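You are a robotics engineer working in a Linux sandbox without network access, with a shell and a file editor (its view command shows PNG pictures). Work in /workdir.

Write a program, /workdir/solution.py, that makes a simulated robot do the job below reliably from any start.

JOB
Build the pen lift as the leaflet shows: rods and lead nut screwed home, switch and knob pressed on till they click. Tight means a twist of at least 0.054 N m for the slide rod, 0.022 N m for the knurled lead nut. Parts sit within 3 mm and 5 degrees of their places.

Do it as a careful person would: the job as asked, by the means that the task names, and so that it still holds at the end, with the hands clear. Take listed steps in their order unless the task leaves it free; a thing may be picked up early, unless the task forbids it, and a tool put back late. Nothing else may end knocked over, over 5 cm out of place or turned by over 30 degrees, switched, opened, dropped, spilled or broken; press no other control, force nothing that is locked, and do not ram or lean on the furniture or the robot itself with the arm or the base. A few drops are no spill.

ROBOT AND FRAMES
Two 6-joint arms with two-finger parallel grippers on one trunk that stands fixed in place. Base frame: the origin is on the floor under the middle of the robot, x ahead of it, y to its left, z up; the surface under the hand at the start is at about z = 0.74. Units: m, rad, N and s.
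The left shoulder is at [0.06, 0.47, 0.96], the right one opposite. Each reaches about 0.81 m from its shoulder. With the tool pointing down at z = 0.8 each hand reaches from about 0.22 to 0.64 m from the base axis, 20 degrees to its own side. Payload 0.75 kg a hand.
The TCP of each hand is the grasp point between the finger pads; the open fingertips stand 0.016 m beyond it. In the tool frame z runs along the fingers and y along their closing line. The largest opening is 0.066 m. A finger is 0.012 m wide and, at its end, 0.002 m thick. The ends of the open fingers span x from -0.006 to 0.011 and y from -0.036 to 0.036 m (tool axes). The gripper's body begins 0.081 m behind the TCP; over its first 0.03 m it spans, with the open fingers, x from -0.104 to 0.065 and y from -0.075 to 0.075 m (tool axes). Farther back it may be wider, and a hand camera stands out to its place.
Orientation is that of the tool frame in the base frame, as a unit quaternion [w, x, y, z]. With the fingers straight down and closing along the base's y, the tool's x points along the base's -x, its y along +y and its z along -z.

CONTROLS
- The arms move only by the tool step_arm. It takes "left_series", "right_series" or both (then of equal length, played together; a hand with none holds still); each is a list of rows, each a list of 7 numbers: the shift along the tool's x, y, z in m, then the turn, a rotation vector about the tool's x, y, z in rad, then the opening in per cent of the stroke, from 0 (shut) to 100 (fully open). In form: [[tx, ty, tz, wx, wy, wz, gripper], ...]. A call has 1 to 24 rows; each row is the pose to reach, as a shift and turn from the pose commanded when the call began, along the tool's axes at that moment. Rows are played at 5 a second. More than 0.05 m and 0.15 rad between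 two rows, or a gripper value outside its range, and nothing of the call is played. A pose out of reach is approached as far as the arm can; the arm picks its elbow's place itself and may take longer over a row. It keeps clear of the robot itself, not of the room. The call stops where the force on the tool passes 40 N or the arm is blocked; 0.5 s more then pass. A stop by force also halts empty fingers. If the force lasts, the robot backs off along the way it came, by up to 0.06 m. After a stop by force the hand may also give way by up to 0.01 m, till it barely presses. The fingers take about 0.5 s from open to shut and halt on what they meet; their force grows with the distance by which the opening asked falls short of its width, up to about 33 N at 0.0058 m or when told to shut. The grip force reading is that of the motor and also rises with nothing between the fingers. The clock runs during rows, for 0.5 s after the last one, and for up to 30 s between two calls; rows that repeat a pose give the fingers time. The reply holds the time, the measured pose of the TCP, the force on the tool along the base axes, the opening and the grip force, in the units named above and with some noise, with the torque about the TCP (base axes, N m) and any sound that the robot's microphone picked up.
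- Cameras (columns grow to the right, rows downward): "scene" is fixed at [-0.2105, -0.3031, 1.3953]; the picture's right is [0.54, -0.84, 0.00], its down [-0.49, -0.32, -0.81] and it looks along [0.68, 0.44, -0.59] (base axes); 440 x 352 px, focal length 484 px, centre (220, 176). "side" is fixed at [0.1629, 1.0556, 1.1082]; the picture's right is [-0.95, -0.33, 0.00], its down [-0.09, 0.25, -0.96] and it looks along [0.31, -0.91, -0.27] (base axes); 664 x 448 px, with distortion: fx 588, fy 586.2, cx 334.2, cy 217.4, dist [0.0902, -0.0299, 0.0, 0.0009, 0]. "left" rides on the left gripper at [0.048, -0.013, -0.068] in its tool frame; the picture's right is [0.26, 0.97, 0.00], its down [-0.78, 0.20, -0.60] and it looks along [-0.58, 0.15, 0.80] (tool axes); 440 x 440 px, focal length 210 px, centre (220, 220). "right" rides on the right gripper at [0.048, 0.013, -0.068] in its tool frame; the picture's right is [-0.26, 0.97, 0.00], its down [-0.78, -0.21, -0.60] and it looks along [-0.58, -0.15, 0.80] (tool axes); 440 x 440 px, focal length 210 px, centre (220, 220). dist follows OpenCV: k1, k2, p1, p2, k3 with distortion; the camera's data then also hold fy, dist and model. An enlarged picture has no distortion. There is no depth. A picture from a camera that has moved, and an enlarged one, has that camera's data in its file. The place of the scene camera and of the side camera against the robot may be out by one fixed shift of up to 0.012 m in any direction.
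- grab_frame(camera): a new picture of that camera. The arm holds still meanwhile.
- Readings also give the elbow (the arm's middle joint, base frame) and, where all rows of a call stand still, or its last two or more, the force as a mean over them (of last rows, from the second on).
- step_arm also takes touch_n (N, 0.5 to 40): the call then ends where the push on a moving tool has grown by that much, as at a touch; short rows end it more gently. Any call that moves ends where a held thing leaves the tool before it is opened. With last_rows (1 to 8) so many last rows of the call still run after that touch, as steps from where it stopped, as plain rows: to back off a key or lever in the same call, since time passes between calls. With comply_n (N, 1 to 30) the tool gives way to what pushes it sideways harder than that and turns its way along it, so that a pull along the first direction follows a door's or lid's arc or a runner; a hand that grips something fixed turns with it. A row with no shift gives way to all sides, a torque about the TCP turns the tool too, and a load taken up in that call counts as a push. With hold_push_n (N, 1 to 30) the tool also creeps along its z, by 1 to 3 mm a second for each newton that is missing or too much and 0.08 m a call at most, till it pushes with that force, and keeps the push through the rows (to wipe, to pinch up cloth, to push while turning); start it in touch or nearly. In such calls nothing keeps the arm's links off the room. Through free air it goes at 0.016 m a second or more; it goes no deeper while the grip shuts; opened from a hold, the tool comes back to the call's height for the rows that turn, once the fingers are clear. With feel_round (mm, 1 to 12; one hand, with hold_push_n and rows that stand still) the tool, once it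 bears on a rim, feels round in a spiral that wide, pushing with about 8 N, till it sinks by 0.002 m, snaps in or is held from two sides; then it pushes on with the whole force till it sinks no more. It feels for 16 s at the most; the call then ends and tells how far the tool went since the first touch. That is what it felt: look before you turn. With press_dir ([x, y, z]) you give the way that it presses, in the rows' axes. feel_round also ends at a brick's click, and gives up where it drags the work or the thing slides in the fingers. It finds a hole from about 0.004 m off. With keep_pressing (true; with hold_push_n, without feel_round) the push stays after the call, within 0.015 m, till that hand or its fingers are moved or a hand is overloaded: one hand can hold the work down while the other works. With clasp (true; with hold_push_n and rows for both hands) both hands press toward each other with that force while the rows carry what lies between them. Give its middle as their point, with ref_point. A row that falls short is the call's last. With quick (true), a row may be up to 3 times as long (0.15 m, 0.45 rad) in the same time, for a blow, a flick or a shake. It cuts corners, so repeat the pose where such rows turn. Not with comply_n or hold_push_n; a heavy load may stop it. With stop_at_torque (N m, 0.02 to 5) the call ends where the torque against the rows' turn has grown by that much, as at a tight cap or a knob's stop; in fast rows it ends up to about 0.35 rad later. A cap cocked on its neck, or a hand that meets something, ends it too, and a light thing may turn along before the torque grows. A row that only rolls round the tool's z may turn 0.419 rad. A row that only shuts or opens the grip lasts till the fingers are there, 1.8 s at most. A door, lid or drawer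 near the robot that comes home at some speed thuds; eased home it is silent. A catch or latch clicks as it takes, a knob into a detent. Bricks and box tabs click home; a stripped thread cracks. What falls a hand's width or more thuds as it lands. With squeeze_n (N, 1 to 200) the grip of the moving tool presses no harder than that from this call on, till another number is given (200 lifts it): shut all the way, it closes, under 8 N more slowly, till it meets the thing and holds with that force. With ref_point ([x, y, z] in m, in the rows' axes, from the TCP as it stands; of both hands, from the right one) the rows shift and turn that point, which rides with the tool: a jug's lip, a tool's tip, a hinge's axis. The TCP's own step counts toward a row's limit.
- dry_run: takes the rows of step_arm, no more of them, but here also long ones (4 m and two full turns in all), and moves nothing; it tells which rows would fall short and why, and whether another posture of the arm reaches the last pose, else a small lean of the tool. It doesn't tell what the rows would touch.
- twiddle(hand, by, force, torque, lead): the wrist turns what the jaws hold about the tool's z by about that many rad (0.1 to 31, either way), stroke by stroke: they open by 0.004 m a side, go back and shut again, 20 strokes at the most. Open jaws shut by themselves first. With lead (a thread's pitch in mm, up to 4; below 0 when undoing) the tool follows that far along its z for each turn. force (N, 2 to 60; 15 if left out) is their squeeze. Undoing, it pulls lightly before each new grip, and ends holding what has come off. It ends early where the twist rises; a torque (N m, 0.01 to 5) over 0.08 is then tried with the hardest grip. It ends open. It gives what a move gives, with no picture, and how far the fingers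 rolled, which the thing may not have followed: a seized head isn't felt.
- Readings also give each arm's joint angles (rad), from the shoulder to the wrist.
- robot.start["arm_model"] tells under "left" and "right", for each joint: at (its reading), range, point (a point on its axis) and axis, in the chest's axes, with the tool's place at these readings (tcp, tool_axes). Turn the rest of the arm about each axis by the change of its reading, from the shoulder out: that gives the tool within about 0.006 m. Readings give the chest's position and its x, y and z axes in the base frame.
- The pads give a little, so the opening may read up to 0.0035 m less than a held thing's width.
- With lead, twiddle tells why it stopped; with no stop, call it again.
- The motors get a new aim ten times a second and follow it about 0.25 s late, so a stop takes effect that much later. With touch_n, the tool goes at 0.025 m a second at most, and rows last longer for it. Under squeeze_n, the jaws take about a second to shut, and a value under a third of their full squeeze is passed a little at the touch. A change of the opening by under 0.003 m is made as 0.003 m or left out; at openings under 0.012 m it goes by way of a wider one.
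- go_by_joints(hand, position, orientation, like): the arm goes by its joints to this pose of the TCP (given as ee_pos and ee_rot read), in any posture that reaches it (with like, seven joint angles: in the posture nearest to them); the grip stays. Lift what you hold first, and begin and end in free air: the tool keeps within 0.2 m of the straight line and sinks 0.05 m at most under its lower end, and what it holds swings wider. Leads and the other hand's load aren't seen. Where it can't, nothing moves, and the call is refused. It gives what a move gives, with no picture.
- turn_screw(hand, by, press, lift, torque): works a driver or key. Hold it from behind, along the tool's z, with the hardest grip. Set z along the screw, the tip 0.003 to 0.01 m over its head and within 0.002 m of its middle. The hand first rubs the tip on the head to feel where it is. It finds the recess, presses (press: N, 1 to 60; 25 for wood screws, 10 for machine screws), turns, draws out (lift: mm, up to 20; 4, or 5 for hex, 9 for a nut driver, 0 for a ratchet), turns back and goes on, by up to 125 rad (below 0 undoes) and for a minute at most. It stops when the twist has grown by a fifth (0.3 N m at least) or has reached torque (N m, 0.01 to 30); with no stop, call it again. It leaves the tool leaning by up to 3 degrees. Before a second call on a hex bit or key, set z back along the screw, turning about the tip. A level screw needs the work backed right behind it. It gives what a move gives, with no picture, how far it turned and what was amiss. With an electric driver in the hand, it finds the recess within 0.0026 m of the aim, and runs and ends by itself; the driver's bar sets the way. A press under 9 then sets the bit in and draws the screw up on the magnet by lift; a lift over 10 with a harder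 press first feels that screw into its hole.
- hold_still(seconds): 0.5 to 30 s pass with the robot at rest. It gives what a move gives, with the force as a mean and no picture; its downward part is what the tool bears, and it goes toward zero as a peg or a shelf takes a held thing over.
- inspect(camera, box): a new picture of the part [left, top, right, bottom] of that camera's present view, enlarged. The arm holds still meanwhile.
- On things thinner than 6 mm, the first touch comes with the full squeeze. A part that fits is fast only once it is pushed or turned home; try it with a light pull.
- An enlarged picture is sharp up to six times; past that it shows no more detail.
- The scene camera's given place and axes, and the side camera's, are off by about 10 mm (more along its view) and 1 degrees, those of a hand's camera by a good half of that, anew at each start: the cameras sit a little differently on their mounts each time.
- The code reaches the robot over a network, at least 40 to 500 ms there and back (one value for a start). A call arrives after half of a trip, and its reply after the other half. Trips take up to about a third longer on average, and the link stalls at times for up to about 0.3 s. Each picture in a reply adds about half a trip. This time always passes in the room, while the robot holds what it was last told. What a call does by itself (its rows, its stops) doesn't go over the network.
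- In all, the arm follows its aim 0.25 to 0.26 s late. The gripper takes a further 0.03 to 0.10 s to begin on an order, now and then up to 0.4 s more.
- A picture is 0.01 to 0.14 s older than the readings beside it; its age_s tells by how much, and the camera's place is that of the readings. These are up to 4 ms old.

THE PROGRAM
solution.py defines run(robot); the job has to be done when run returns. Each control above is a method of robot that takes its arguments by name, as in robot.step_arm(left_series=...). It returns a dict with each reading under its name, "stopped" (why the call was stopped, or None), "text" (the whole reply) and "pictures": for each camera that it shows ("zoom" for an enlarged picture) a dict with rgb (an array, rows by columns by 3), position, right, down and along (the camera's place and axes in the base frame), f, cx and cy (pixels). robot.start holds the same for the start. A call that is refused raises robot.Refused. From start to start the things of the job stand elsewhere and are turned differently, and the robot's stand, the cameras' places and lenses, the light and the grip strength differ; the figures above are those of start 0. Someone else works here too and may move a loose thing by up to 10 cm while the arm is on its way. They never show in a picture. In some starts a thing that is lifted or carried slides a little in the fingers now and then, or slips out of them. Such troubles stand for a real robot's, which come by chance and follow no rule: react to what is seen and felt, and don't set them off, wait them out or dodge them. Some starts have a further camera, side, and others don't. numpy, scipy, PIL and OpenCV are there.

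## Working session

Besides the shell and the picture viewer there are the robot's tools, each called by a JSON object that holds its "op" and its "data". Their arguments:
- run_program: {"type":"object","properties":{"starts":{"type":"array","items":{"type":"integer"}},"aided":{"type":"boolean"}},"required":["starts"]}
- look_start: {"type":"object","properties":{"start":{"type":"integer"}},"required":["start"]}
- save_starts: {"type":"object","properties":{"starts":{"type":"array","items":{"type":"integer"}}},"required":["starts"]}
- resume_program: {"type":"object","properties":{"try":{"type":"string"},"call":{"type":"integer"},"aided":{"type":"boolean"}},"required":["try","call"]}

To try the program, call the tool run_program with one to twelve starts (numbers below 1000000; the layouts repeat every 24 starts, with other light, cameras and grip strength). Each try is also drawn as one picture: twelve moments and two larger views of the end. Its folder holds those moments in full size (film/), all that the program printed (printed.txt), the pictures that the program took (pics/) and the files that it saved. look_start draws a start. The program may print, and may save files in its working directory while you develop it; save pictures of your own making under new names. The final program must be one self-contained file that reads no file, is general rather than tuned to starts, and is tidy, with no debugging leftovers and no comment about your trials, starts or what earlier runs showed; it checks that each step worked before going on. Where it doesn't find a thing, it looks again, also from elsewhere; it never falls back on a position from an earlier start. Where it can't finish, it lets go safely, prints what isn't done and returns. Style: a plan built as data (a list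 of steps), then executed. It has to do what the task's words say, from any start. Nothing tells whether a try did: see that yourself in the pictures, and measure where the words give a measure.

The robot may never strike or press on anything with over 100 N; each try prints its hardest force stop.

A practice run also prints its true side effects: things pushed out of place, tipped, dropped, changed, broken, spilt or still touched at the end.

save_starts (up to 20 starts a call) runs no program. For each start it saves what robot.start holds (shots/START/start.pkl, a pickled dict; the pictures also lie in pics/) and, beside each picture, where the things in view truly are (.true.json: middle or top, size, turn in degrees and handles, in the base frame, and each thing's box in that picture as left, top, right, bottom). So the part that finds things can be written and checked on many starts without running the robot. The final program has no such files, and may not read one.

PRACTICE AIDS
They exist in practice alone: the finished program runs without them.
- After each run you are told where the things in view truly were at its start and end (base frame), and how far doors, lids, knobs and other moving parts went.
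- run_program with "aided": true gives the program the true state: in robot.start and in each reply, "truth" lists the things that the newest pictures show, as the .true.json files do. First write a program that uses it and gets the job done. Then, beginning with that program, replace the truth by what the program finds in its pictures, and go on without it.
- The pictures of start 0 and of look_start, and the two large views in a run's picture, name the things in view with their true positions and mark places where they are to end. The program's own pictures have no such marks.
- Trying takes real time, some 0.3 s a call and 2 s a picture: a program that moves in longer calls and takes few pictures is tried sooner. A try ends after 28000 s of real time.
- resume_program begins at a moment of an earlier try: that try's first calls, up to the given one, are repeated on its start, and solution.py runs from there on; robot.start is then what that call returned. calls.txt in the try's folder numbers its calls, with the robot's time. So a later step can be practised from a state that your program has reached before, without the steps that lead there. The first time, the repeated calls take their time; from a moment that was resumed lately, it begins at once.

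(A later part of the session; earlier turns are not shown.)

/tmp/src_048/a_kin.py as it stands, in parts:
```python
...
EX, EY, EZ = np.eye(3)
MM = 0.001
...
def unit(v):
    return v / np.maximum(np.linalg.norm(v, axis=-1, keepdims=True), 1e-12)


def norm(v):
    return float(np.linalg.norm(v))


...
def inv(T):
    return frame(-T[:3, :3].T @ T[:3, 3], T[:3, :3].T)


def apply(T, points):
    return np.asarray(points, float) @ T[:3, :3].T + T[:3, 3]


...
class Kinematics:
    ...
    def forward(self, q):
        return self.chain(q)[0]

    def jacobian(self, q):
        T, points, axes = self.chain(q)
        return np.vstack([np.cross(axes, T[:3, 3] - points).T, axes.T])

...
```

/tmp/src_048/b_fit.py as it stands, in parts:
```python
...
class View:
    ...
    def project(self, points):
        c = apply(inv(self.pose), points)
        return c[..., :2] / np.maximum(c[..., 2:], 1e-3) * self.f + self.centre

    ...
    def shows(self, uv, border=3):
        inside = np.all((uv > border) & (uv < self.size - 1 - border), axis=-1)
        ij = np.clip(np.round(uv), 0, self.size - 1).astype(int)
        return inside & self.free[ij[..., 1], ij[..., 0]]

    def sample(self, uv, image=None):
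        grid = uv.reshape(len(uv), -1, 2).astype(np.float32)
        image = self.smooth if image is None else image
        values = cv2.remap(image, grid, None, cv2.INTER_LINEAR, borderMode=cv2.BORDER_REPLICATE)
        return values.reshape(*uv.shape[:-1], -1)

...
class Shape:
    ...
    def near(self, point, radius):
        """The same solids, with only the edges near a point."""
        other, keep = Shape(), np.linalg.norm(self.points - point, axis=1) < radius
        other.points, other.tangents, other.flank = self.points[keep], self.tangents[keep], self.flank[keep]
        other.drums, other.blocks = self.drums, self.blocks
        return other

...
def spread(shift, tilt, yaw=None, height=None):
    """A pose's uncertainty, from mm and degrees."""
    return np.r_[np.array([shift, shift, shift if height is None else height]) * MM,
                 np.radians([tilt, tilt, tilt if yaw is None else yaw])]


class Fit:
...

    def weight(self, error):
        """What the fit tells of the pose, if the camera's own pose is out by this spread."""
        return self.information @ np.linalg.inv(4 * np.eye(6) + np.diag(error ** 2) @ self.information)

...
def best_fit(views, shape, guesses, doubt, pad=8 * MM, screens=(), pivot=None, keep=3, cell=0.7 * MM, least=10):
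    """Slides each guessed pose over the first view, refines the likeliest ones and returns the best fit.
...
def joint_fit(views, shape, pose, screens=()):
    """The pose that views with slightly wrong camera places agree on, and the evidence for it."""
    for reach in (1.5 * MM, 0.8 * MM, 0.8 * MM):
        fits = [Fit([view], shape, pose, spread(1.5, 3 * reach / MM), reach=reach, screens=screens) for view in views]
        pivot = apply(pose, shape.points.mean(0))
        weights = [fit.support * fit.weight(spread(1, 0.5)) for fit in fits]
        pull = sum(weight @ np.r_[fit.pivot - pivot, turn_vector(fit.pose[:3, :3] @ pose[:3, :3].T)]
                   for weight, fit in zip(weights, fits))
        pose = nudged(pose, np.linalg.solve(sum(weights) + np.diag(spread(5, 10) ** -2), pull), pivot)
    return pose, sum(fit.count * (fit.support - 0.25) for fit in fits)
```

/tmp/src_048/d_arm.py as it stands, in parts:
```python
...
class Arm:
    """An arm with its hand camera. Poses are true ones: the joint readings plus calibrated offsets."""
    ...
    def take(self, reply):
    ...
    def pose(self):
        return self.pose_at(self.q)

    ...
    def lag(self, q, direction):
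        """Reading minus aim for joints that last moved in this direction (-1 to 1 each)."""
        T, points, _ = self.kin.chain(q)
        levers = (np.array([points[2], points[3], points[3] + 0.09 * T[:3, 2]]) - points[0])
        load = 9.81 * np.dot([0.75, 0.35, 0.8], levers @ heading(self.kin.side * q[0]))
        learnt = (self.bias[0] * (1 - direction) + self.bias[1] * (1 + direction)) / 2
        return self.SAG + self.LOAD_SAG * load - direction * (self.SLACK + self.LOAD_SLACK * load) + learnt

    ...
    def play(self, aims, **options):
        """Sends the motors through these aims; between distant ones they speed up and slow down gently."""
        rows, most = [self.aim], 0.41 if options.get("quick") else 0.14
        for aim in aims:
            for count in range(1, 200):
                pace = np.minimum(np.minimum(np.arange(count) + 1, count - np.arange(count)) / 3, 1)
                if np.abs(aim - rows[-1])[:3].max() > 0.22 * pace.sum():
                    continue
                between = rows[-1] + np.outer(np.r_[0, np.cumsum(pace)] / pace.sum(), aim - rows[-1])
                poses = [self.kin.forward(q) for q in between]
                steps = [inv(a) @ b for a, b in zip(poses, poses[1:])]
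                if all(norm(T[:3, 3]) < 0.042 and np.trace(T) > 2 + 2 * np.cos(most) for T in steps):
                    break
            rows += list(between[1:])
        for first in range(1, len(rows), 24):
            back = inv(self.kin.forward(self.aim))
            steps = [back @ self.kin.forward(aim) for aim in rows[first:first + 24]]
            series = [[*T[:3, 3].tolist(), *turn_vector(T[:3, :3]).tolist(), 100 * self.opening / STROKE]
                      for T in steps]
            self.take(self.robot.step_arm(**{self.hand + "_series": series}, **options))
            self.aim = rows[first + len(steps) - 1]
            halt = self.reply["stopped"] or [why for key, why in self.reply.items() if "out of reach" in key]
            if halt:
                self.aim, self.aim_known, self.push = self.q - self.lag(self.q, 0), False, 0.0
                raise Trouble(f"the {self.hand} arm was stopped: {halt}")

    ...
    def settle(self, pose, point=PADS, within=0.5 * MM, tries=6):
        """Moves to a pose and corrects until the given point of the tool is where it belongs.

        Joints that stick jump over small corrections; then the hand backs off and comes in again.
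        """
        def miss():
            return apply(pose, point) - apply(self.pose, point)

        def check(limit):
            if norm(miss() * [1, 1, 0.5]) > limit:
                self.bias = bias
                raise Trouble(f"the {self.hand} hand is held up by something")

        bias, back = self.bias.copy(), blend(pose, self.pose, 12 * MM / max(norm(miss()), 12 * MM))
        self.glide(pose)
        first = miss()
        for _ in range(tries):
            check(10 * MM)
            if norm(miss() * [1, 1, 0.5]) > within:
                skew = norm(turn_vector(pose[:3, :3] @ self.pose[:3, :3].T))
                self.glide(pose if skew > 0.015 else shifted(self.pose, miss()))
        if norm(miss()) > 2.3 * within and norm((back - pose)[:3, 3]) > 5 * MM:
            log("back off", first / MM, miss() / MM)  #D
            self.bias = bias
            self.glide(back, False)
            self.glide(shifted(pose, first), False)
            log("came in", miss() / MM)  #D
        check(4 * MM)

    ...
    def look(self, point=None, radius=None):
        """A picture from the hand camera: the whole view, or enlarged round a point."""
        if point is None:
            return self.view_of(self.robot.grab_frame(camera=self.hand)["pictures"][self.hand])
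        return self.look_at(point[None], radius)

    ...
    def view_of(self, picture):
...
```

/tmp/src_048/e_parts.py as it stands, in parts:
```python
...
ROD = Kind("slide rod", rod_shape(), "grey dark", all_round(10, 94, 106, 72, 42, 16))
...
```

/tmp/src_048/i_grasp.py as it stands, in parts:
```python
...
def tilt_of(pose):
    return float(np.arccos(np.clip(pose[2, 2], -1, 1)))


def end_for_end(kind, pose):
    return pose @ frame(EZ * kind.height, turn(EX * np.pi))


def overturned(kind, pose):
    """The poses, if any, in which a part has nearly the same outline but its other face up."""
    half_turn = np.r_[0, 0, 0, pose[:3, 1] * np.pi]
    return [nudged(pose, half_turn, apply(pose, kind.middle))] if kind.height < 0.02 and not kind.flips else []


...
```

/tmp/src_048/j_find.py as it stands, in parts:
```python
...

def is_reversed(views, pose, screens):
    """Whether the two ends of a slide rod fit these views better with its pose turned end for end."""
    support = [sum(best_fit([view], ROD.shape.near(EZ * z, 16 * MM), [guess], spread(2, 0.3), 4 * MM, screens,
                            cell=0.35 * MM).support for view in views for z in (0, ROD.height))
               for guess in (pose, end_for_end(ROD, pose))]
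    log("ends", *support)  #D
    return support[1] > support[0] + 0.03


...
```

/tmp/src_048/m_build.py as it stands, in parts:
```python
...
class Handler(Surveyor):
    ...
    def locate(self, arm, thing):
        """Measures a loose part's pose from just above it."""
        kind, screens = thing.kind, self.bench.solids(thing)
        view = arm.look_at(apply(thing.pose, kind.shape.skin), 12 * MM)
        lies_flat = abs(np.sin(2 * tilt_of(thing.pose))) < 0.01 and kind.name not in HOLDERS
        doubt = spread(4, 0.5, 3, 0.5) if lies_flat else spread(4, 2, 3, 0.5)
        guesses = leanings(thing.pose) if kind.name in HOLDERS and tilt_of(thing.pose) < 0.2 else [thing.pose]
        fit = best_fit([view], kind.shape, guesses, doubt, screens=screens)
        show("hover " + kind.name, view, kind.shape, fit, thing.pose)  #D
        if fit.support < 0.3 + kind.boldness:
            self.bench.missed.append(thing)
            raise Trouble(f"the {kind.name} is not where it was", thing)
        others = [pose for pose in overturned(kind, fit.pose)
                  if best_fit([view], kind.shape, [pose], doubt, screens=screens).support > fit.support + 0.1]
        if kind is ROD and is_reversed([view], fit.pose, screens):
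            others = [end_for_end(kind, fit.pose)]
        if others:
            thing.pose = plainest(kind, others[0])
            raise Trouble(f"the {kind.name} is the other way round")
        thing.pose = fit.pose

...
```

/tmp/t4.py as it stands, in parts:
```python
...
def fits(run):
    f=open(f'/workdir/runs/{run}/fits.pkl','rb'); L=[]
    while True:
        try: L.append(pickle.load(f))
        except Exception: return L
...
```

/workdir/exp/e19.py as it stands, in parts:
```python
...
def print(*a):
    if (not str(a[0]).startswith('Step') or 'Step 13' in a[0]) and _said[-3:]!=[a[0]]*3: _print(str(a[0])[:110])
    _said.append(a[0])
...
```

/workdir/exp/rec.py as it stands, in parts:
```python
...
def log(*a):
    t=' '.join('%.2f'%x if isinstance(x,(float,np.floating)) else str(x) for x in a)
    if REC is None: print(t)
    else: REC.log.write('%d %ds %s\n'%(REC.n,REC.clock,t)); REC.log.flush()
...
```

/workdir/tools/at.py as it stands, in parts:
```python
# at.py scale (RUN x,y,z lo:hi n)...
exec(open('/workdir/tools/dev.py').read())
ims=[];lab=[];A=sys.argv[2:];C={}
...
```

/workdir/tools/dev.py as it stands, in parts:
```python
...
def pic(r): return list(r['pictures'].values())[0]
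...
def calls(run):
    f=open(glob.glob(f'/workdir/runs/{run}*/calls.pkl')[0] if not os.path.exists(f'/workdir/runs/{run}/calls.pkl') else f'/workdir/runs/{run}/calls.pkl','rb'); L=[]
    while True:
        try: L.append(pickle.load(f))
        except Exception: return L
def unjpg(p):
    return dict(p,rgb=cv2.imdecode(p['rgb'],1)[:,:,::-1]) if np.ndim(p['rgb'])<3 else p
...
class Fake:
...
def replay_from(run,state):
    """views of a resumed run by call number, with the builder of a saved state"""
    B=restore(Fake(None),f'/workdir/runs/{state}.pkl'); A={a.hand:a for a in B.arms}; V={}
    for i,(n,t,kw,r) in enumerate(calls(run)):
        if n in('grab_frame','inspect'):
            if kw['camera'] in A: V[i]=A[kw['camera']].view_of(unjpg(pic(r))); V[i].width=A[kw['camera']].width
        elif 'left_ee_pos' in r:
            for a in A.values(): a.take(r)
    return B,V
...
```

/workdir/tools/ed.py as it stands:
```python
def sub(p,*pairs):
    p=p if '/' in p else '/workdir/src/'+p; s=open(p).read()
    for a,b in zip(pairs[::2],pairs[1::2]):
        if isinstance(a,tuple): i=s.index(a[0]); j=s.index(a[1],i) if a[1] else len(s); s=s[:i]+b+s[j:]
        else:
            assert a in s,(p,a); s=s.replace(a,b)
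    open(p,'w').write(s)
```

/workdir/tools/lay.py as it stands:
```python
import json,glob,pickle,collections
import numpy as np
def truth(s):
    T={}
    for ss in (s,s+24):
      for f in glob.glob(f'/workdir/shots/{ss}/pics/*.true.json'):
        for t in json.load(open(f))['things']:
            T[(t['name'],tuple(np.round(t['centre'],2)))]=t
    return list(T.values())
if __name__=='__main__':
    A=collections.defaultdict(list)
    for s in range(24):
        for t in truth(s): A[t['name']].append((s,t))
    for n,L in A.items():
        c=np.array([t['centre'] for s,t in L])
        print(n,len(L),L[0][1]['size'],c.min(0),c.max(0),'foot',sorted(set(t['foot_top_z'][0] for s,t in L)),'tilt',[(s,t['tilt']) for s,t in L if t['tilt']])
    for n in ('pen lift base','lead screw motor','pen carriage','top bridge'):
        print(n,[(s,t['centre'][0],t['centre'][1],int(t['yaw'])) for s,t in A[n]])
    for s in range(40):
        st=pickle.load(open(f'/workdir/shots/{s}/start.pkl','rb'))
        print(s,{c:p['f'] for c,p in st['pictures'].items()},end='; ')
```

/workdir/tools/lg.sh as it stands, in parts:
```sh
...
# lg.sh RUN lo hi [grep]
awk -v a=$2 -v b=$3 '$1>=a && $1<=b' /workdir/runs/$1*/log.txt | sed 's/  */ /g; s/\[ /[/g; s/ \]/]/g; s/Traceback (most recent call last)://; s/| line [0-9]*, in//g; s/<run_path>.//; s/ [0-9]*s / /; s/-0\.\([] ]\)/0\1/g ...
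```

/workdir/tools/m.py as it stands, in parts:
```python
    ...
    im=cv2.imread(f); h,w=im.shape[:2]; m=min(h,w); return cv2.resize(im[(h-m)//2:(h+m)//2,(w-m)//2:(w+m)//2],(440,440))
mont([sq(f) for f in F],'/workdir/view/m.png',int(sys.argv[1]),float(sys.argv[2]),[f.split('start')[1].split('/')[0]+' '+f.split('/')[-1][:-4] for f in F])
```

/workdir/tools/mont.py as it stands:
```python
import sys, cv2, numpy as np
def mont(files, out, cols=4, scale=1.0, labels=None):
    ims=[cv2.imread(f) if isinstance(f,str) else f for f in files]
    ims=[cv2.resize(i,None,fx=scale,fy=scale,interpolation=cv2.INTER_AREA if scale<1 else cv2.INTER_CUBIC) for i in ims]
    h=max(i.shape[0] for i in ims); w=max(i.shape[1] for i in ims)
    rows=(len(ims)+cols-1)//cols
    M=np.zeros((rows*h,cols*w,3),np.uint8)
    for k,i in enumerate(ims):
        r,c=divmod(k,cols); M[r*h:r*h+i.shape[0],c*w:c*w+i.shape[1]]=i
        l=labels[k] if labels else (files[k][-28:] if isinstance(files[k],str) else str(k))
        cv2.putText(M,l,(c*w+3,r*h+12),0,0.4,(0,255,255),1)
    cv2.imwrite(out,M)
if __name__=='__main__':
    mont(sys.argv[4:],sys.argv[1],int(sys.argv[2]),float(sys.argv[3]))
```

```bash
cd /workdir && grep -n -A6 "^def rod_shape" src/e_parts.py; grep -n -A62 "^class View" src/b_fit.py; cat > /tmp/d.py <<'E'
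exec(open('/workdir/tools/dev.py').read())
V=[]
for d in ['034_start112','036_start140','036_start152','036_start153','048_start213','036_start143']:
    L=calls(d); F=[]; f=open('runs/'+d+'/fits.pkl','rb')
    while True:
        try: F.append(pickle.load(f))
        except Exception: break
    A={h:Arm(Fake(L[0][3]),h) for h in ('left','right')}; k=0
    for n,tag,vp,guess,fp,sup in F:
        if tag!='hover slide rod' or sup<.35: continue
        k+=1
        if '143' in d and k>8: break
        a=A[L[n][2]['camera']]
        a.take(next(L[i][3] for i in range(n,0,-1) if 'left_ee_pos' in L[i][3]))
        v=a.view_of(unjpg(pic(L[n][3]))); v.pose=vp; V.append((d,n,v,fp))
ims=[]
for d,n,v,fp in V:
    if tilt_of(fp)<.3: continue
    row=[];out=[]
    for P in (fp,end_for_end(ROD,fp)):
        eye=apply(inv(P),v.pose[:3,3]); side=unit(np.cross(EZ,eye))
        pts=np.arange(-4,14,.1)[:,None,None]*MM*EZ+np.arange(-6,6,.1)[None,:,None]*MM*side
        im=cv2.remap(v.rgb[:,:,::-1].copy(),v.project(apply(P,pts)).astype(np.float32),None,cv2.INTER_CUBIC); row.append(im)
    im=np.hstack(row); cv2.putText(im,'%s %d'%(d[-3:],n),(2,12),0,.45,(0,255,255)); ims.append(im)
while len(ims)%5: ims.append(ims[0]*0)
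cv2.imwrite('view/m.png',np.vstack([np.hstack(ims[i:i+5]) for i in range(0,len(ims),5)]))
E
python3 /tmp/d.py
```

```text
58:def rod_shape():
59-    shape = Shape().drum(3, 0, 8, rims=(0,)).drum(4.97, 8, 112)
60-    return shape.drum(3.4, 112, 121.3, rims=(1,)).ring(1.9, 123)
61-
62-
63-def pen_shape():
64-    shape = Shape().drum(1, 0, 12, rims=()).drum(5.5, 12, 62, rims=(0,))
5:class View:
6-    """A picture with its lens, the camera's pose and the pixels that the fingers leave free.
7-
8-    Edge points that crowd within `spacing` pixels of each other count as one.
9-    """
10-    spacing = 0
11-
12-    def __init__(self, picture, pose, free=None):
13-        self.rgb = np.ascontiguousarray(picture["rgb"])
14-        self.f = float(picture["f"])
15-        self.centre = np.array([picture["cx"], picture["cy"]]) - 0.5
16-        self.size = np.array(self.rgb.shape[1::-1])
17-        self.pose = pose
18-        self.free = np.ones(self.rgb.shape[:2], bool) if free is None else free
19-
20-    @property
21-    @lru_cache(maxsize=6)
22-    def smooth(self):
23-        return cv2.GaussianBlur(self.rgb.astype(np.float32), (0, 0), 0.7)
24-
25-    def seen_from(self, pose):
26-        """The same picture, with the camera's pose given in another frame."""
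27-        other = object.__new__(View)
28-        other.__dict__.update(self.__dict__, pose=pose)
29-        return other
30-
31-    def towards(self, point, cell, half):
32-        """The view cut out round a point and turned to face it, with pixels as wide as `cell` there."""
33-        eye = self.pose[:3, 3]
34-        lens = {"f": norm(point - eye) / cell, "cx": half + 0.5, "cy": half + 0.5}
35-        pose = frame(eye, swing(self.pose[:3, 2], point - eye) @ self.pose[:3, :3])
36-        pixels = np.indices((2 * half + 1,) * 2).T
37-        uv = self.project(eye + np.dstack([(pixels - half) / lens["f"], np.ones(pixels.shape[:2])]) @ pose[:3, :3].T)
38-        shrink = cell * self.f / self.depth(point)
39-        image = self.rgb if shrink < 1.5 else cv2.GaussianBlur(self.rgb, (0, 0), shrink / 3)
40-        return View({"rgb": self.sample(uv, image), **lens}, pose, self.shows(uv, 1))
41-
42-    def project(self, points):
43-        c = apply(inv(self.pose), points)
44-        return c[..., :2] / np.maximum(c[..., 2:], 1e-3) * self.f + self.centre
45-
46-    def depth(self, point):
47-        return (point - self.pose[:3, 3]) @ self.pose[:3, 2]
48-
49-    def ray(self, uv):
50-        xy = (np.asarray(uv, float) - self.centre) / self.f
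51-        return np.concatenate([xy, np.ones_like(xy[..., :1])], -1) @ self.pose[:3, :3].T
52-
53-    def shows(self, uv, border=3):
54-        inside = np.all((uv > border) & (uv < self.size - 1 - border), axis=-1)
55-        ij = np.clip(np.round(uv), 0, self.size - 1).astype(int)
56-        return inside & self.free[ij[..., 1], ij[..., 0]]
57-
58-    def sample(self, uv, image=None):
59-        grid = uv.reshape(len(uv), -1, 2).astype(np.float32)
60-        image = self.smooth if image is None else image
61-        values = cv2.remap(image, grid, None, cv2.INTER_LINEAR, borderMode=cv2.BORDER_REPLICATE)
62-        return values.reshape(*uv.shape[:-1], -1)
63-
64-    def edges_across(self, uv, normals, reach):
65-        """Offsets and strengths (0 to 1) of the colour edges along each normal."""
66-        steps = np.arange(-reach - 2, reach + 3.0)
67-        line = uv[:, None] + steps[:, None] * normals[:, None]
```

View /workdir/view/m.png

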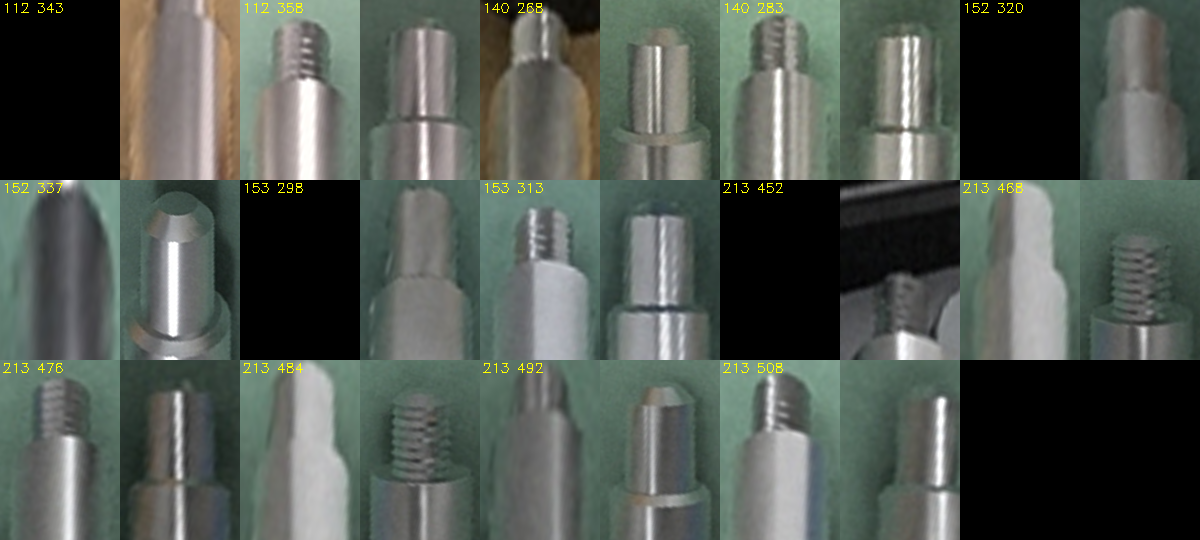

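```bash
cd /workdir && python3 - <<'E'
s=open('/tmp/d.py').read().split('ims=[]')[0]
s+='''
def ridges(view, pose):
    side = unit(np.cross(EZ, apply(inv(pose), view.pose[:3, 3])))
    uv = view.project(apply(pose, (np.arange(-12, 44)[:, None, None] * EZ + np.arange(-16, 17)[:, None] * side) * MM / 4))
    shade = np.log(view.sample(uv, view.rgb).mean(-1) + 20)
    ripple = np.clip(2 * shade[2:-2] - shade[:-4] - shade[4:], -0.2, 0.2) * view.shows(uv[2:-2]) / 0.2
    return np.mean(ripple[8:] * ripple[:-8])
for d,n,v,fp in V:
    print(d,n,'tilt %.0f'%np.degrees(tilt_of(fp)),'%.3f %.3f'%(ridges(v,fp),ridges(v,end_for_end(ROD,fp))))
'''
open('/tmp/e.py','w').write(s)
E
python3 /tmp/e.py
```

```text
034_start112 180 tilt 1 -0.000 0.001
034_start112 225 tilt 1 -0.000 0.005
034_start112 261 tilt 3 -0.000 -0.000
034_start112 343 tilt 93 0.000 -0.002
034_start112 358 tilt 90 0.054 -0.007
034_start112 384 tilt 1 -0.000 -0.001
036_start140 153 tilt 1 -0.001 -0.006
036_start140 189 tilt 1 -0.001 0.001
036_start140 268 tilt 89 0.006 0.003
036_start140 283 tilt 90 0.022 -0.008
036_start140 313 tilt 1 -0.001 -0.001
036_start152 195 tilt 1 -0.001 0.001
036_start152 234 tilt 1 -0.008 0.001
036_start152 320 tilt 96 0.000 -0.000
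036_start152 337 tilt 91 -0.003 0.007
036_start152 365 tilt 1 -0.001 0.002
036_start153 173 tilt 0 -0.012 0.004
036_start153 215 tilt 0 -0.006 0.004
036_start153 298 tilt 101 0.000 0.001
036_start153 313 tilt 91 0.016 -0.011
036_start153 340 tilt 0 -0.000 -0.001
048_start213 236 tilt 1 -0.001 -0.006
048_start213 335 tilt 1 -0.001 0.000
048_start213 373 tilt 1 -0.000 -0.001
048_start213 452 tilt 77 0.000 -0.010
048_start213 468 tilt 91 0.001 0.204
048_start213 476 tilt 90 0.027 0.013
048_start213 484 tilt 91 0.001 0.179
048_start213 492 tilt 90 0.003 -0.022
048_start213 508 tilt 89 0.018 -0.004
048_start213 534 tilt 1 -0.000 0.001
036_start143 253 tilt 0 -0.004 -0.001
```

```bash
cd /workdir && cat > /tmp/f.py <<'E'
import sys; sys.path.insert(0,'tools')
from ed import sub
sub('src/b_fit.py','''    def weight(self, error):''','''    @property
    def evidence(self):
        return self.count * (self.support - 0.25)

    def weight(self, error):''','sum(fit.count * (fit.support - 0.25) for fit in fits)','sum(fit.evidence for fit in fits)')
sub('src/j_find.py',('def is_reversed(views','    log("ends"'),'''def ridges(view, pose):
    """How clearly a view shows the ridges of a thread, 1 mm apart, on the lower end of a slide rod."""
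    side = unit(np.cross(EZ, apply(inv(pose), view.pose[:3, 3])))
    grid = np.arange(-12, 44)[:, None, None] * EZ + np.arange(-16, 17)[:, None] * side
    uv = view.project(apply(pose, grid * MM / 4))
    shade = np.log(view.sample(uv, view.rgb).mean(-1) + 20)
    ripple = np.clip(5 * (2 * shade[2:-2] - shade[:-4] - shade[4:]), -1, 1) * view.shows(uv[2:-2])
    return max(np.mean(ripple[8:] * ripple[:-8]) - 0.012, 0)


def is_reversed(views, pose, screens):
    """Whether the two ends of a slide rod fit these views better with its pose turned end for end."""
    support = [sum(best_fit([view], ROD.shape.near(EZ * z, 16 * MM), [guess], spread(2, 0.3), 4 * MM, screens,
                            cell=0.35 * MM).support for view in views for z in (0, ROD.height))
               + 10 * sum(ridges(view, guess) for view in views if tilt_of(pose) > 0.2)
               for guess in (pose, end_for_end(ROD, pose))]
    log("ridges", *[ridges(view, guess) for guess in (pose, end_for_end(ROD, pose)) for view in views])  #D
''')
sub('src/m_build.py',('        others = [pose for pose in overturned','        if others:'),'''        others = [pose for pose in overturned(kind, fit.pose)
                  if best_fit([view], kind.shape, [pose], doubt, screens=screens).evidence > fit.evidence + 17]
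        if kind is ROD:
            ends = [arm.look(apply(fit.pose, EZ * z), 16 * MM) for z in (0, kind.height) if tilt_of(fit.pose) > 0.2]
            others = [end_for_end(kind, fit.pose)] if is_reversed([view] + ends, fit.pose, screens) else []
''')
sub('src/d_arm.py','''            rows += list(between[1:])
''','''            for q in between[1:]:
                stride = 0.025 + 0.5 * max(min(q[2], rows[-1][2]) - 0.75, 0)
                rows += list(np.linspace(rows[-1], q, 2 + int(np.abs(q - rows[-1])[1:3].max() / stride))[1:])
''','''        """Sends the motors through these aims; between distant ones they speed up and slow down gently."""''','''        """Sends the motors through these aims; between distant ones they speed up and slow down gently.

        With the elbow nearly straight they go slowly, as the joints' drag then reads as a large force.
        """''')
E
python3 /tmp/f.py; cat tools/ed.py; sed -n 10,34p src/m_build.py; grep -n -A22 "^def ridges" src/j_find.py; W=200 tools/lg.sh 048_start214 655 680;  W=200 tools/lg.sh 048_start217 476 500; W=200 tools/lg.sh 048_start223 795 820
```

```text
def sub(p,*pairs):
    p=p if '/' in p else '/workdir/src/'+p; s=open(p).read()
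    for a,b in zip(pairs[::2],pairs[1::2]):
        if isinstance(a,tuple): i=s.index(a[0]); j=s.index(a[1],i) if a[1] else len(s); s=s[:i]+b+s[j:]
        else:
            assert a in s,(p,a); s=s.replace(a,b)
    open(p,'w').write(s)

    def locate(self, arm, thing):
        """Measures a loose part's pose from just above it."""
        kind, screens = thing.kind, self.bench.solids(thing)
        view = arm.look_at(apply(thing.pose, kind.shape.skin), 12 * MM)
        lies_flat = abs(np.sin(2 * tilt_of(thing.pose))) < 0.01 and kind.name not in HOLDERS
        doubt = spread(4, 0.5, 3, 0.5) if lies_flat else spread(4, 2, 3, 0.5)
        guesses = leanings(thing.pose) if kind.name in HOLDERS and tilt_of(thing.pose) < 0.2 else [thing.pose]
        fit = best_fit([view], kind.shape, guesses, doubt, screens=screens)
        show("hover " + kind.name, view, kind.shape, fit, thing.pose)  #D
        if fit.support < 0.3 + kind.boldness:
            self.bench.missed.append(thing)
            raise Trouble(f"the {kind.name} is not where it was", thing)
        others = [pose for pose in overturned(kind, fit.pose)
                  if best_fit([view], kind.shape, [pose], doubt, screens=screens).evidence > fit.evidence + 17]
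        if kind is ROD:
            ends = [arm.look(apply(fit.pose, EZ * z), 16 * MM) for z in (0, kind.height) if tilt_of(fit.pose) > 0.2]
            others = [end_for_end(kind, fit.pose)] if is_reversed([view] + ends, fit.pose, screens) else []
        if others:
            thing.pose = plainest(kind, others[0])
            raise Trouble(f"the {kind.name} is the other way round")
        thing.pose = fit.pose

    def pick(self, grasp):
        arm, thing, kind = grasp.arm, grasp.thing, grasp.thing.kind
148:def ridges(view, pose):
149-    """How clearly a view shows the ridges of a thread, 1 mm apart, on the lower end of a slide rod."""
150-    side = unit(np.cross(EZ, apply(inv(pose), view.pose[:3, 3])))
151-    grid = np.arange(-12, 44)[:, None, None] * EZ + np.arange(-16, 17)[:, None] * side
152-    uv = view.project(apply(pose, grid * MM / 4))
153-    shade = np.log(view.sample(uv, view.rgb).mean(-1) + 20)
154-    ripple = np.clip(5 * (2 * shade[2:-2] - shade[:-4] - shade[4:]), -1, 1) * view.shows(uv[2:-2])
155-    return max(np.mean(ripple[8:] * ripple[:-8]) - 0.012, 0)
156-
157-
158-def is_reversed(views, pose, screens):
159-    """Whether the two ends of a slide rod fit these views better with its pose turned end for end."""
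160-    support = [sum(best_fit([view], ROD.shape.near(EZ * z, 16 * MM), [guess], spread(2, 0.3), 4 * MM, screens,
161-                            cell=0.35 * MM).support for view in views for z in (0, ROD.height))
162-               + 10 * sum(ridges(view, guess) for view in views if tilt_of(pose) > 0.2)
163-               for guess in (pose, end_for_end(ROD, pose))]
164-    log("ridges", *[ridges(view, guess) for guess in (pose, end_for_end(ROD, pose)) for view in views])  #D
165-    log("ends", *support)  #D
166-    return support[1] > support[0] + 0.03
167-
168-
169-def best_views(views, centre, radius, screens, most):
170-    """The views that show a place sharply, wholly and from different sides."""
655 front sup 0.69 n 1395 [-0.2 0.4 1] [0 0 0.1]
656 placed bumper sup 0.76 n 108 [0.8 -0.4 -0.7] [-0.2 -0.3 0]
656 SAVED 11 at call 656 cpu 147 mem 319
656 == pick bumper left cost 1.05 lean 47.83 tilt 37.83
658 hover bumper sup 0.65 n 162 [-1 0.8 1.1] [-1.1 0.1 0]
663 back off [1.1 -2.5 2.3] [-0.8 1.8 -2.1]
665 came in [-1.7 4.8 -2.6]
665   attempt  fit_part  pick  settle  check | Trouble: the left hand is held up by something
671 front sup 0.64 n 1246 [0.1 -0.8 0.8] [0 0 -0.3]
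671 == pick bumper left cost 1.18 lean 47.93 tilt 38.89
675 hover bumper sup 0.68 n 163 [-0.2 -0.7 0.3] [1.3 -0.1 0.1]
476 hover lead nut sup 0.50 n 162 [-0.2 1.3 0.7] [0.2 -0.7 -0.1]
483 back off [1.2 -2.3 3.7] [-0.5 1.4 -2.3]
485 came in [-2 3.4 -4.8]
485   attempt  fit_part  pick  settle  check | Trouble: the left hand is held up by something
490 front sup 0.61 n 1041 [0 0.6 0.7] [0 0 0.2]
490 == pick lead nut left cost 0.13 lean 0.28 tilt 0.75
493 hover lead nut sup 0.47 n 183 [-0.1 0.1 1] [0.3 0.8 0]
499 gripped [0.3 0.3 0.8] 20.70 24.80
796 held red bearing sup 0.65 n 134 [0 0 0] [0 0 0]
797 mouth red bearing sup 0.52 n 58 [-1.8 -0.4 0] [0 0 0]
803 back off [-2.2 0.5 1.3] [0.3 -0.8 1.6]
805 came in [3.9 -2.8 3.4]
805   attempt  fit_part  drive_home  release  slide_in  settle  check | Trouble: the left hand is held up by something
809 held red bearing sup 0.66 n 134 [0 0 0] [0 0 0]
810 mouth red bearing sup 0.51 n 58 [-1.8 -0.4 0] [0 0 0]
813 over entry [0 -0.2 0.1]
814 entered 20.00 [-1.5 0.6 -1.8]
815 wiggled [-2.1 0.8 -7.8]
816 down [-1.3 0.8 -2.2]
```

```bash
cd /workdir && python3 - <<'E'
import glob,re,numpy as np
np.set_printoptions(precision=2,suppress=True)
D=[]
vec=lambda l:[np.array(x.split(),float) for x in re.findall(r'\[(.*?)\]',l)]
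for f in sorted(glob.glob('runs/04*/log.txt')):
    L=open(f).read().split('\n')
    for i,l in enumerate(L):
        if 'back off' in l and 'came in' in L[i+1]: D.append(vec(l)+vec(L[i+1]))
D=np.array(D); print(len(D)); n=np.linalg.norm(D,axis=2)
print('first, before, after',np.percentile(n,[10,50,90,100],axis=0).T)
k=(D[:,0]*D[:,2]).sum()/(D[:,0]**2).sum(); print('slope',k)
for g in (1,.75,.5,.25,0): print(g,np.percentile(np.linalg.norm(D[:,2]+(1-g)*D[:,0],axis=1),[10,50,90,100]))
E
```

```text
59
first, before, after [[1.14 1.77 3.05 6.96]
 [1.81 2.37 3.41 8.03]
 [0.9  1.93 3.7  6.21]]
slope -0.5581640564428594
1 [0.9  1.93 3.7  6.21]
0.75 [0.96 1.96 3.16 5.68]
0.5 [0.9  1.65 3.23 5.54]
0.25 [0.97 1.59 3.7  5.48]
0 [0.98 1.71 4.22 5.53]
```

```bash
cd /workdir && sed -i 's/self.glide(shifted(pose, first), False)/self.glide(shifted(pose, first \/ 2), False)/' src/d_arm.py && cat exp/e22.py; cat exp/e19.py; cat tools/mk.sh
```

```text
RUN,SPAN='045',{200:(12,13)}
def run(robot):
    robot=Rec(robot); s=int(os.getcwd().split('start')[-1])
    first,last=SPAN[s]
    try:
        B=restore(robot,f'/workdir/runs/{RUN}_start{s}/state_{first}.pkl'); b=B.bench
        for step in PLAN[first:last]:
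            B.attempt(B.fit_part,step,tries=10); print('done',step.kind.name)
    except Exception: fail(); print('CRASH',traceback.format_exc()[-300:])
_print=print; _said=[]
def print(*a):
    if (not str(a[0]).startswith('Step') or 'Step 13' in a[0]) and _said[-3:]!=[a[0]]*3: _print(str(a[0])[:110])
    _said.append(a[0])
_run=run
def run(robot):
    try: _run(Rec(robot))
    except Exception: fail(); print('CRASH',traceback.format_exc()[-300:])
    log('END cpu %d mem %d'%(time.process_time(),resource.getrusage(0).ru_maxrss/1e3))
#!/bin/bash
cd /workdir; cat src/*.py exp/rec.py exp/$1.py > solution.py; python3 -c "import ast;ast.parse(open('solution.py').read())"
```

```bash
cd /workdir && sed -i "1s/.*/RUN,SPAN='048',{213:(0,1)}/" exp/e22.py && tools/mk.sh e22
```

```text
(no output)
```

{"op": "resume_program", "data": {"try": "048_start213", "call": 155}}

```text
start 213: the program ran to its end; ended at 348 s after 48 calls; force stops 10, the hardest at 40 N; side effects: pl motor is still touched; picture: runs/049_start213/film.png
truly, at the start (base frame, m): pen lift base middle [0.47, 0.018, 0.755], turned -80.0 degrees; lead screw motor middle [0.586, 0.03, 0.817], turned 19.0 degrees; pen carriage middle [0.359, 0.243, 0.759], turned -92.0 degrees; stop sleeve middle [0.703, 0.298, 0.757], turned -103.0 degrees; linear bearing middle [0.593, 0.143, 0.754], turned 103.0 degrees; rubber bumper middle [0.603, -0.119, 0.745], turned -29.0 degrees; stop sleeve middle [0.431, 0.273, 0.766], turned -92.0 degrees; linear bearing middle [0.7, -0.273, 0.754], turned -163.0 degrees; rubber bumper middle [0.47, -0.2, 0.754], turned -90.0 degrees; top bridge middle [0.42, -0.37, 0.752], turned -85.0 degrees; red-sealed bearing middle [0.47, -0.256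, 0.758], turned -90.0 degrees; plotter pen middle [0.431, 0.186, 0.803], turned -92.0 degrees; copper pen weight middle [0.585, -0.228, 0.747], turned -108.0 degrees; slide rod middle [0.498, 0.251, 0.81], turned -92.0 degrees; slide rod middle [0.495, 0.186, 0.81], turned -92.0 degrees; knurled lead nut middle [0.614, -0.376, 0.748], turned 129.0 degrees
truly, at the end (base frame, m): pen lift base middle [0.36, 0.05, 0.755], turned -79.0 degrees; lead screw motor middle [0.539, 0.068, 0.843], turned 21.0 degrees; pen carriage middle [0.359, 0.243, 0.759], turned -92.0 degrees; stop sleeve middle [0.703, 0.298, 0.757], turned -103.0 degrees; linear bearing middle [0.593, 0.143, 0.754], turned 103.0 degrees; rubber bumper middle [0.603, -0.119, 0.745], turned -29.0 degrees; stop sleeve middle [0.431, 0.273, 0.766], turned -92.0 degrees; linear bearing middle [0.7, -0.273, 0.754], turned -163.0 degrees; rubber bumper middle [0.47, -0.2, 0.754], turned -90.0 degrees; top bridge middle [0.42, -0.37, 0.752], turned -85.0 degrees; red-sealed bearing middle [0.47, -0.256, 0.758], turned -90.0 degrees; plotter pen middle [0.431, 0.186, 0.803], turned -92.0 degrees; copper pen weight middle [0.585, -0.228, 0.747], turned -108.0 degrees; slide rod middle [0.498, 0.251, 0.81], turned -92.0 degrees; slide rod middle [0.495, 0.186, 0.81], turned -92.0 degrees; knurled lead nut middle [0.614, -0.376, 0.748], turned 129.0 degrees
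Trying again: the left arm was stopped: stopped in row 2 (left hand): the force on the tool passed its limit at 40 N (the readings are from after the stop); the commanded pose is now the measured one.
Trying again: the left arm was stopped: stopped in row 5 (left hand): the force on the tool passed its limit at 40 N (the readings are from after the stop); the commanded pose is now the measured one.
Trying again: the left arm was stopped: stopped in row 6 (left hand): the force on the tool passed its limit at 40 N (the readings are from after the stop); the commanded pose is now the measured one.
Trying again: the left arm was stopped: stopped in row 6 (left hand): the force on the tool passed its limit at 40 N (the readings are from after the stop); the commanded pose is now the measured one.
Trying again: the left arm was stopped: stopped in row 6 (left hand): the force on the tool passed its limit at 40 N (the readings are from after the stop); the commanded pose is now the measured one.
Trying again: the left arm was stopped: stopped in row 5 (left hand): the force on the tool passed its limit at 40 N (the readings are from after the stop); the commanded pose is now the measured one.
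Trying again: the left arm was stopped: stopped in row 6 (left hand): the force on the tool passed its limit at 40 N (the readings are from after the stop); the commanded pose is now the measured one.
Trying again: the left arm was stopped: stopped in row 5 (left hand): the force on the tool passed its limit at 40 N (the readings are from after the stop); the commanded pose is now the measured one.
Trying again: the left arm was stopped: stopped in row 5 (left hand): the force on the tool passed its limit at 40 N (the readings are from after the stop); the commanded pose is now the measured one.
Trying again: the left arm was stopped: stopped in row 6 (left hand): the force on the tool passed its limit at 40 N (the readings are from after the stop); the commanded pose is now the measured one.
CRASH solution.py", line 2505, in attempt
    raise GivingUp(trouble or "it takes too many moves")
<run_path>.GivingUp: the left arm was stopped: stopped in row 6 (left hand): the force on the tool passed its limit at 40 N (the readings are from after the stop); the commanded pose is now the measured one
```

```bash
cd /workdir && cat > /tmp/a.py <<'E'
exec(open('/workdir/tools/dev.py').read())
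A=Arm(Fake(calls('048_start213')[0][3]),'left')
L=calls('049_start213')
for i in range(5,len(L)):
    n,t,kw,r=L[i]
    if 'left_ee_pos' not in r: continue
    A.take(r); W=np.r_[r['left_ft_force'],r['left_torque']]
    print(i,n[:4],len(kw.get('left_series',[])),'q',A.q[:5],'F',W[:3],'tau',(A.kin.jacobian(A.q).T@W)[:5], (r['stopped'] or '')[8:17])
print(L[14][3]['text'][:900] if L[14][3].get('stopped') else [l[3]['text'][:900] for l in L if l[3].get('stopped')][0])
E
python3 /tmp/a.py; grep -n -A8 "def jacobian" src/a_kin.py; for r in 031_start98 032_start117 036_start141 045_start200; do grep -B1 -A1 "\*\*.*passed its" runs/$r/log.txt | cut -c1-330 | sed 's/Traceback (most recent call last)://; s/| line [0-9]*, in//g' | cut -c1-140 | head -3; done
```

```text
5 step 5 q [0.67 0.97 0.57 0.08 1.09] F [ 19.7 -16.9  -0.9] tau [ 0.37 -0.36 -3.71  0.16 -4.22] 
6 step 15 q [0.67 1.02 0.75 0.07 0.86] F [-2.7  1.1  4.3] tau [ 0.59 -2.22 -0.69  0.22  0.42] 
7 step 4 q [0.68 1.03 0.72 0.07 0.89] F [-21.2  18.5   1.8] tau [-0.49  1.92  5.37 -0.14  4.45] 
8 step 4 q [0.67 1.03 0.71 0.07 0.89] F [-18.7  13.5   2.1] tau [1.02 1.4  4.4  0.1  3.86] 
9 step 3 q [0.67 1.03 0.71 0.07 0.89] F [-5.5  3.4  3.8] tau [ 0.64 -1.39  0.37  0.06  1.17] 
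10 step 11 q [0.68 1.02 0.66 0.06 0.97] F [ 13.8 -11.  -14.2] tau [-0.21  7.56  1.63 -0.16 -2.01] 
12 step 24 q [0.68 1.02 0.67 0.07 0.97] F [11.1 -8.5 -0.2] tau [-0.34 -1.04 -2.57 -0.04 -2.11] in row 2 
14 go_b 0 q [0.68 1.02 0.67 0.06 0.97] F [11.5 -8.5 -1.4] tau [-0.56 -0.34 -2.24 -0.15 -2.14] 
15 step 14 q [0.68 1.02 0.67 0.06 0.98] F [ 9.5 -6.9 -0.8] tau [-0.5  -0.49 -1.95 -0.12 -1.75] in row 5 
17 go_b 0 q [0.68 1.02 0.68 0.06 0.97] F [ 9.7 -7.7 -2. ] tau [-0.16  0.25 -1.63 -0.03 -1.74] 
18 step 14 q [0.68 1.01 0.54 0.06 1.13] F [-9.   7.6 -6.8] tau [-0.06  5.07  4.4  -0.16  2.41] 
19 step 24 q [0.68 1.01 0.59 0.06 1.12] F [-4.5  3.2 -4.5] tau [ 0.27  3.8   3.11 -0.05  1.7 ] in row 6 
21 go_b 0 q [0.68 1.01 0.59 0.06 1.13] F [ 15.3 -12.4  -0.4] tau [-0.18 -1.1  -3.34 -0.05 -3.26] 
22 step 11 q [0.68 1.01 0.48 0.07 1.24] F [-22.   19.1  -6.6] tau [-0.4   5.51  6.8  -0.2   5.55] 
23 step 24 q [0.68 1.01 0.52 0.06 1.23] F [-1.4  0.7 -4.4] tau [ 0.25  3.1   2.01 -0.    0.71] in row 6 
25 go_b 0 q [0.68 1.02 0.52 0.06 1.24] F [-12.7  10.6  -6. ] tau [-0.02  4.84  4.89 -0.02  3.29] 
26 step 6 q [0.68 1.04 0.43 0.06 1.3 ] F [11.4 -9.1 -0.7] tau [-0.12 -0.1  -1.76 -0.01 -2.4 ] 
27 step 24 q [0.68 1.03 0.47 0.06 1.3 ] F [-20.2  16.4  -5.2] tau [ 0.24  4.81  5.99 -0.09  5.02] in row 6 
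29 go_b 0 q [0.68 1.04 0.47 0.06 1.3 ] F [ 19.2 -15.4  -2.3] tau [-0.28 -0.06 -3.18 -0.1  -4.32] 
30 step 5 q [0.68 1.05 0.43 0.06 1.34] F [-21.3  17.6  -5.6] tau [ 0.1   5.01  6.12 -0.18  5.28] 
31 step 24 q [0.68 1.05 0.48 0.06 1.32] F [-12.9   9.5  -6.6] tau [0.62 5.43 5.1  0.07 3.34] in row 5 
33 go_b 0 q [0.68 1.05 0.5  0.06 1.3 ] F [ 9.1 -7.5 -5.6] tau [-0.09  2.41 -0.35 -0.1  -2.11] 
34 step 6 q [0.68 1.06 0.42 0.06 1.36] F [-22.6  17.3  -4.9] tau [0.83 4.92 6.15 0.15 5.4 ] 
35 step 24 q [0.68 1.06 0.48 0.06 1.34] F [-8.5  6.3 -3.7] tau [ 0.34  3.09  3.03 -0.02  2.02] in row 6 
37 go_b 0 q [0.68 1.07 0.47 0.06 1.35] F [ 15.6 -12.1   0. ] tau [-0.4  -1.51 -3.34  0.07 -3.56] 
38 step 4 q [0.68 1.07 0.44 0.06 1.37] F [ 9.2 -6.8  1. ] tau [-0.38 -1.32 -2.07 -0.11 -1.97] 
39 step 24 q [0.68 1.07 0.45 0.06 1.38] F [ 8.5 -6.9  0.6] tau [-0.1  -1.17 -1.98 -0.07 -1.95] in row 5 
41 go_b 0 q [0.68 1.07 0.46 0.06 1.37] F [ 13.6 -10.8  -0.9] tau [-0.25 -0.84 -2.68 -0.07 -3.16] 
42 step 4 q [0.68 1.08 0.43 0.06 1.4 ] F [-1.   0.8 -0.9] tau [ 0.05  0.74  0.59 -0.03  0.35] 
43 step 24 q [0.68 1.07 0.46 0.06 1.39] F [-21.2  17.5  -3.9] tau [ 0.11  4.63  6.04 -0.15  5.27] in row 5 
45 go_b 0 q [0.68 1.07 0.5  0.06 1.37] F [ 24.6 -18.4  -3.6] tau [-1.07 -0.63 -4.51 -0.31 -5.63] 
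46 step 7 q [0.68 1.07 0.43 0.06 1.43] F [-21.2  16.2  -5.1] tau [0.76 5.17 6.12 0.1  5.11] 
47 step 24 q [0.68 1.06 0.49 0.06 1.41] F [ 2.7 -2.6 -1.5] tau [ 0.15  0.82  0.03  0.04 -0.44] in row 6 
clock: 304.1
left_ee_pos: [0.5815, 0.0379, 0.8512]
left_ee_rot: [0.217, 0.336, 0.911, -0.102]
left_ft_force: [11.1, -8.5, -0.2]
left_torque: [0.22, 0.27, -0.02]
left_gripper_width: 0.0073
left_finger_force: 33.1
left_joint angles: [0.675, 1.023, 0.0, 0.672, 0.066, 0.967, -0.054]
left_elbow: [0.2841, 0.2899, 1.065]
right_ee_pos: [0.3018, -0.5657, 1.0315]
right_ee_rot: [0.012, -0.016, 1.0, -0.013]
right_ft_force: [1.2, -0.4, -0.3]
right_torque: [-0.02, 0.0, 0.04]
right_gripper_width: 0.0661
right_finger_force: 0.1
right_joint angles: [-0.365, -0.342, 0.0, 2.018, -0.016, 1.435, -0.396]
right_elbow: [0.018, -0.454, 1.2631]
left joints allow a turn about the tool's z of: [2.967, -2.967]
chest position: [0.0002, -0.0001, 0.96]
chest axes: [[1.0, 0.0, -0.0001], [0.0, 1.0, 0.0], [0.0001, 0.0, 1.0]]
stops so far: 1, the hardest at 40 N
stopped in row 2 (left hand): the force on the tool passed it
128:    def jacobian(self, q):
129-        T, points, axes = self.chain(q)
130-        return np.vstack([np.cross(axes, T[:3, 3] - points).T, axes.T])
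131-
132-    def stretch(self, T):
133-        """How far out the wrist is at a tool pose, as a share of the straight arm's length."""
134-        return norm(T[:3, 3] - T[:3, 2] * self.hand - self.shoulder) / (self.upper + self.fore)
135-
136-    def inverse(self, T, stretch=1.0):
129 259s gripped [-0.4 -0.1 -0.9] 50.70 32.80
131 262s    ** step_arm {'stopped': 'stopped in row 3 (left hand): the force on the tool passed its limit at 40 N (the readings are from aft
131 262s   attempt  prepare  glide  follow  play | <run_path>.Trouble: the left arm was stopped: stopped in row 3 (left hand): the force on 
169 287s held motor sup 0.62 n 317 [ 2.   0.1 -1.3] [ 0.  -3.1  0.5]
170 289s    ** step_arm {'stopped': 'stopped in row 4 (left hand): the force on the tool passed its limit at 40 N (the readings are from aft
170 289s   attempt  fit_part  line_up  travel  move  follow  play | <run_path>.Trouble: the left arm was stopped: stopped in row 4 (left han
169 347s put down 3.43 [580.  350.  738.7]
170 350s    ** step_arm {'stopped': 'stopped in row 8 (left hand): the force on the tool passed its limit at 40 N (the readings are from aft
170 350s   attempt  fit_part  put_down  travel  move  move  follow  play | <run_path>.Trouble: the left arm was stopped: stopped in row 8 (l
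418 841s put down 3.24 [383.5 656.1 740.2]
420 849s    ** step_arm {'stopped': 'stopped in row 3 (left hand): the force on the tool passed its limit at 44 N (the readings are from aft
420 849s   attempt  fit_part  put_down  travel  move  follow  play | <run_path>.Trouble: the left arm was stopped: stopped in row 3 (left ha
```

```bash
cd /workdir && cat > /tmp/a.py <<'E'
exec(open('/workdir/tools/dev.py').read())
A=Arm(Fake(calls('048_start213')[0][3]),'left')
def worst(q):
    fr=-(A.lag(q,1)-A.lag(q,-1))/2*A.STIFFNESS; P=np.linalg.pinv(A.kin.jacobian(q)[:3].T); P6=np.linalg.inv(A.kin.jacobian(q).T)[:3]
    r=unit((A.kin.forward(q)[:3,3]-A.kin.shoulder)*[1,1,0])
    return fr,r@P*fr,r@P6*fr
for q in ([.68,1.02,.67,.07,.97,0],[.68,1.07,.44,.06,1.37,0],[.64,.91,.65,.05,1.31,0],[.6,.9,.9,0,1,0],[.6,.8,1.1,0,1,0],[.25,.48,1.65,0,.58,0]):
    print(q,*worst(np.array(q)))
# changes of the force within one call that did not stop
R=[]
for d in sorted(glob.glob('runs/048_*'))[:6]:
    L=calls(os.path.basename(d)); last=None
    for n,t,kw,r in L:
        if 'left_ft_force' not in r: continue
        F=np.array(r['left_ft_force'])
        if last is not None and 'left_series' in kw and not r['stopped']: R.append((norm(F-last),norm(F),len(kw['left_series']),r['left_joint angles'][3]))
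        last=F
R=np.array(R); print(R[np.argsort(-R[:,0])[:14]].T); print(R[np.argsort(-R[:,1])[:10]].T)
E
python3 /tmp/a.py
```

```text
[0.68, 1.02, 0.67, 0.07, 0.97, 0] [0.5  4.54 2.04 0.21 0.26 0.2 ] [ 0.03  9.09 -5.28  0.01 -0.97  0.  ] [  0.01  32.27 -28.47  -0.07   1.78   0.12]
[0.68, 1.07, 0.44, 0.06, 1.37, 0] [0.5  4.53 2.04 0.21 0.26 0.2 ] [ 0.02  6.48 -4.16  0.   -1.03 -0.  ] [  0.02  61.13 -54.39  -0.04   3.41   0.16]
[0.64, 0.91, 0.65, 0.05, 1.31, 0] [0.5  4.42 2.04 0.21 0.26 0.2 ] [ 0.02  6.76 -4.47  0.01 -0.9  -0.  ] [  0.01  32.92 -29.06  -0.02   1.76   0.07]
[0.6, 0.9, 0.9, 0, 1, 0] [0.5  4.39 2.04 0.21 0.26 0.2 ] [-0.    7.59 -5.05 -0.   -0.78 -0.  ] [  0.    21.62 -19.38   0.     1.19  -0.  ]
[0.6, 0.8, 1.1, 0, 1, 0] [0.5  4.25 2.04 0.21 0.26 0.2 ] [-0.    6.59 -4.85  0.   -0.67 -0.  ] [  0.    16.72 -15.29  -0.     0.93   0.  ]
[0.25, 0.48, 1.65, 0, 0.58, 0] [0.5  3.77 2.04 0.21 0.26 0.2 ] [-0.    7.11 -5.06 -0.   -0.5  -0.  ] [-0.   10.52 -9.98  0.    0.55 -0.  ]
[[62.22 60.31 59.07 57.51 56.38 56.25 55.88 54.18 51.65 51.56 51.26 51.26 50.83 49.75]
 [33.06 30.91 32.6  30.63 28.3  28.94 27.79 27.74 26.17 28.6  24.29 24.74 23.26 21.22]
 [ 4.    5.    4.    5.   11.    4.    7.    4.   17.    4.    4.    4.    4.   20.  ]
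 [ 0.72  0.87  0.74  0.75  0.9   0.86  1.01  0.85  0.96  0.57  0.86  0.99  0.82  0.81]]
[[35.3   1.63 62.22  5.19 12.25  3.71 59.07 44.87 42.06 34.88]
 [33.95 33.46 33.06 33.04 32.9  32.75 32.6  32.19 32.02 31.84]
 [ 5.    4.    4.    4.   20.    3.    4.    4.    4.    4.  ]
 [ 0.55  0.8   0.72  0.77  1.15  0.73  0.74  0.79  0.78  0.75]]
```

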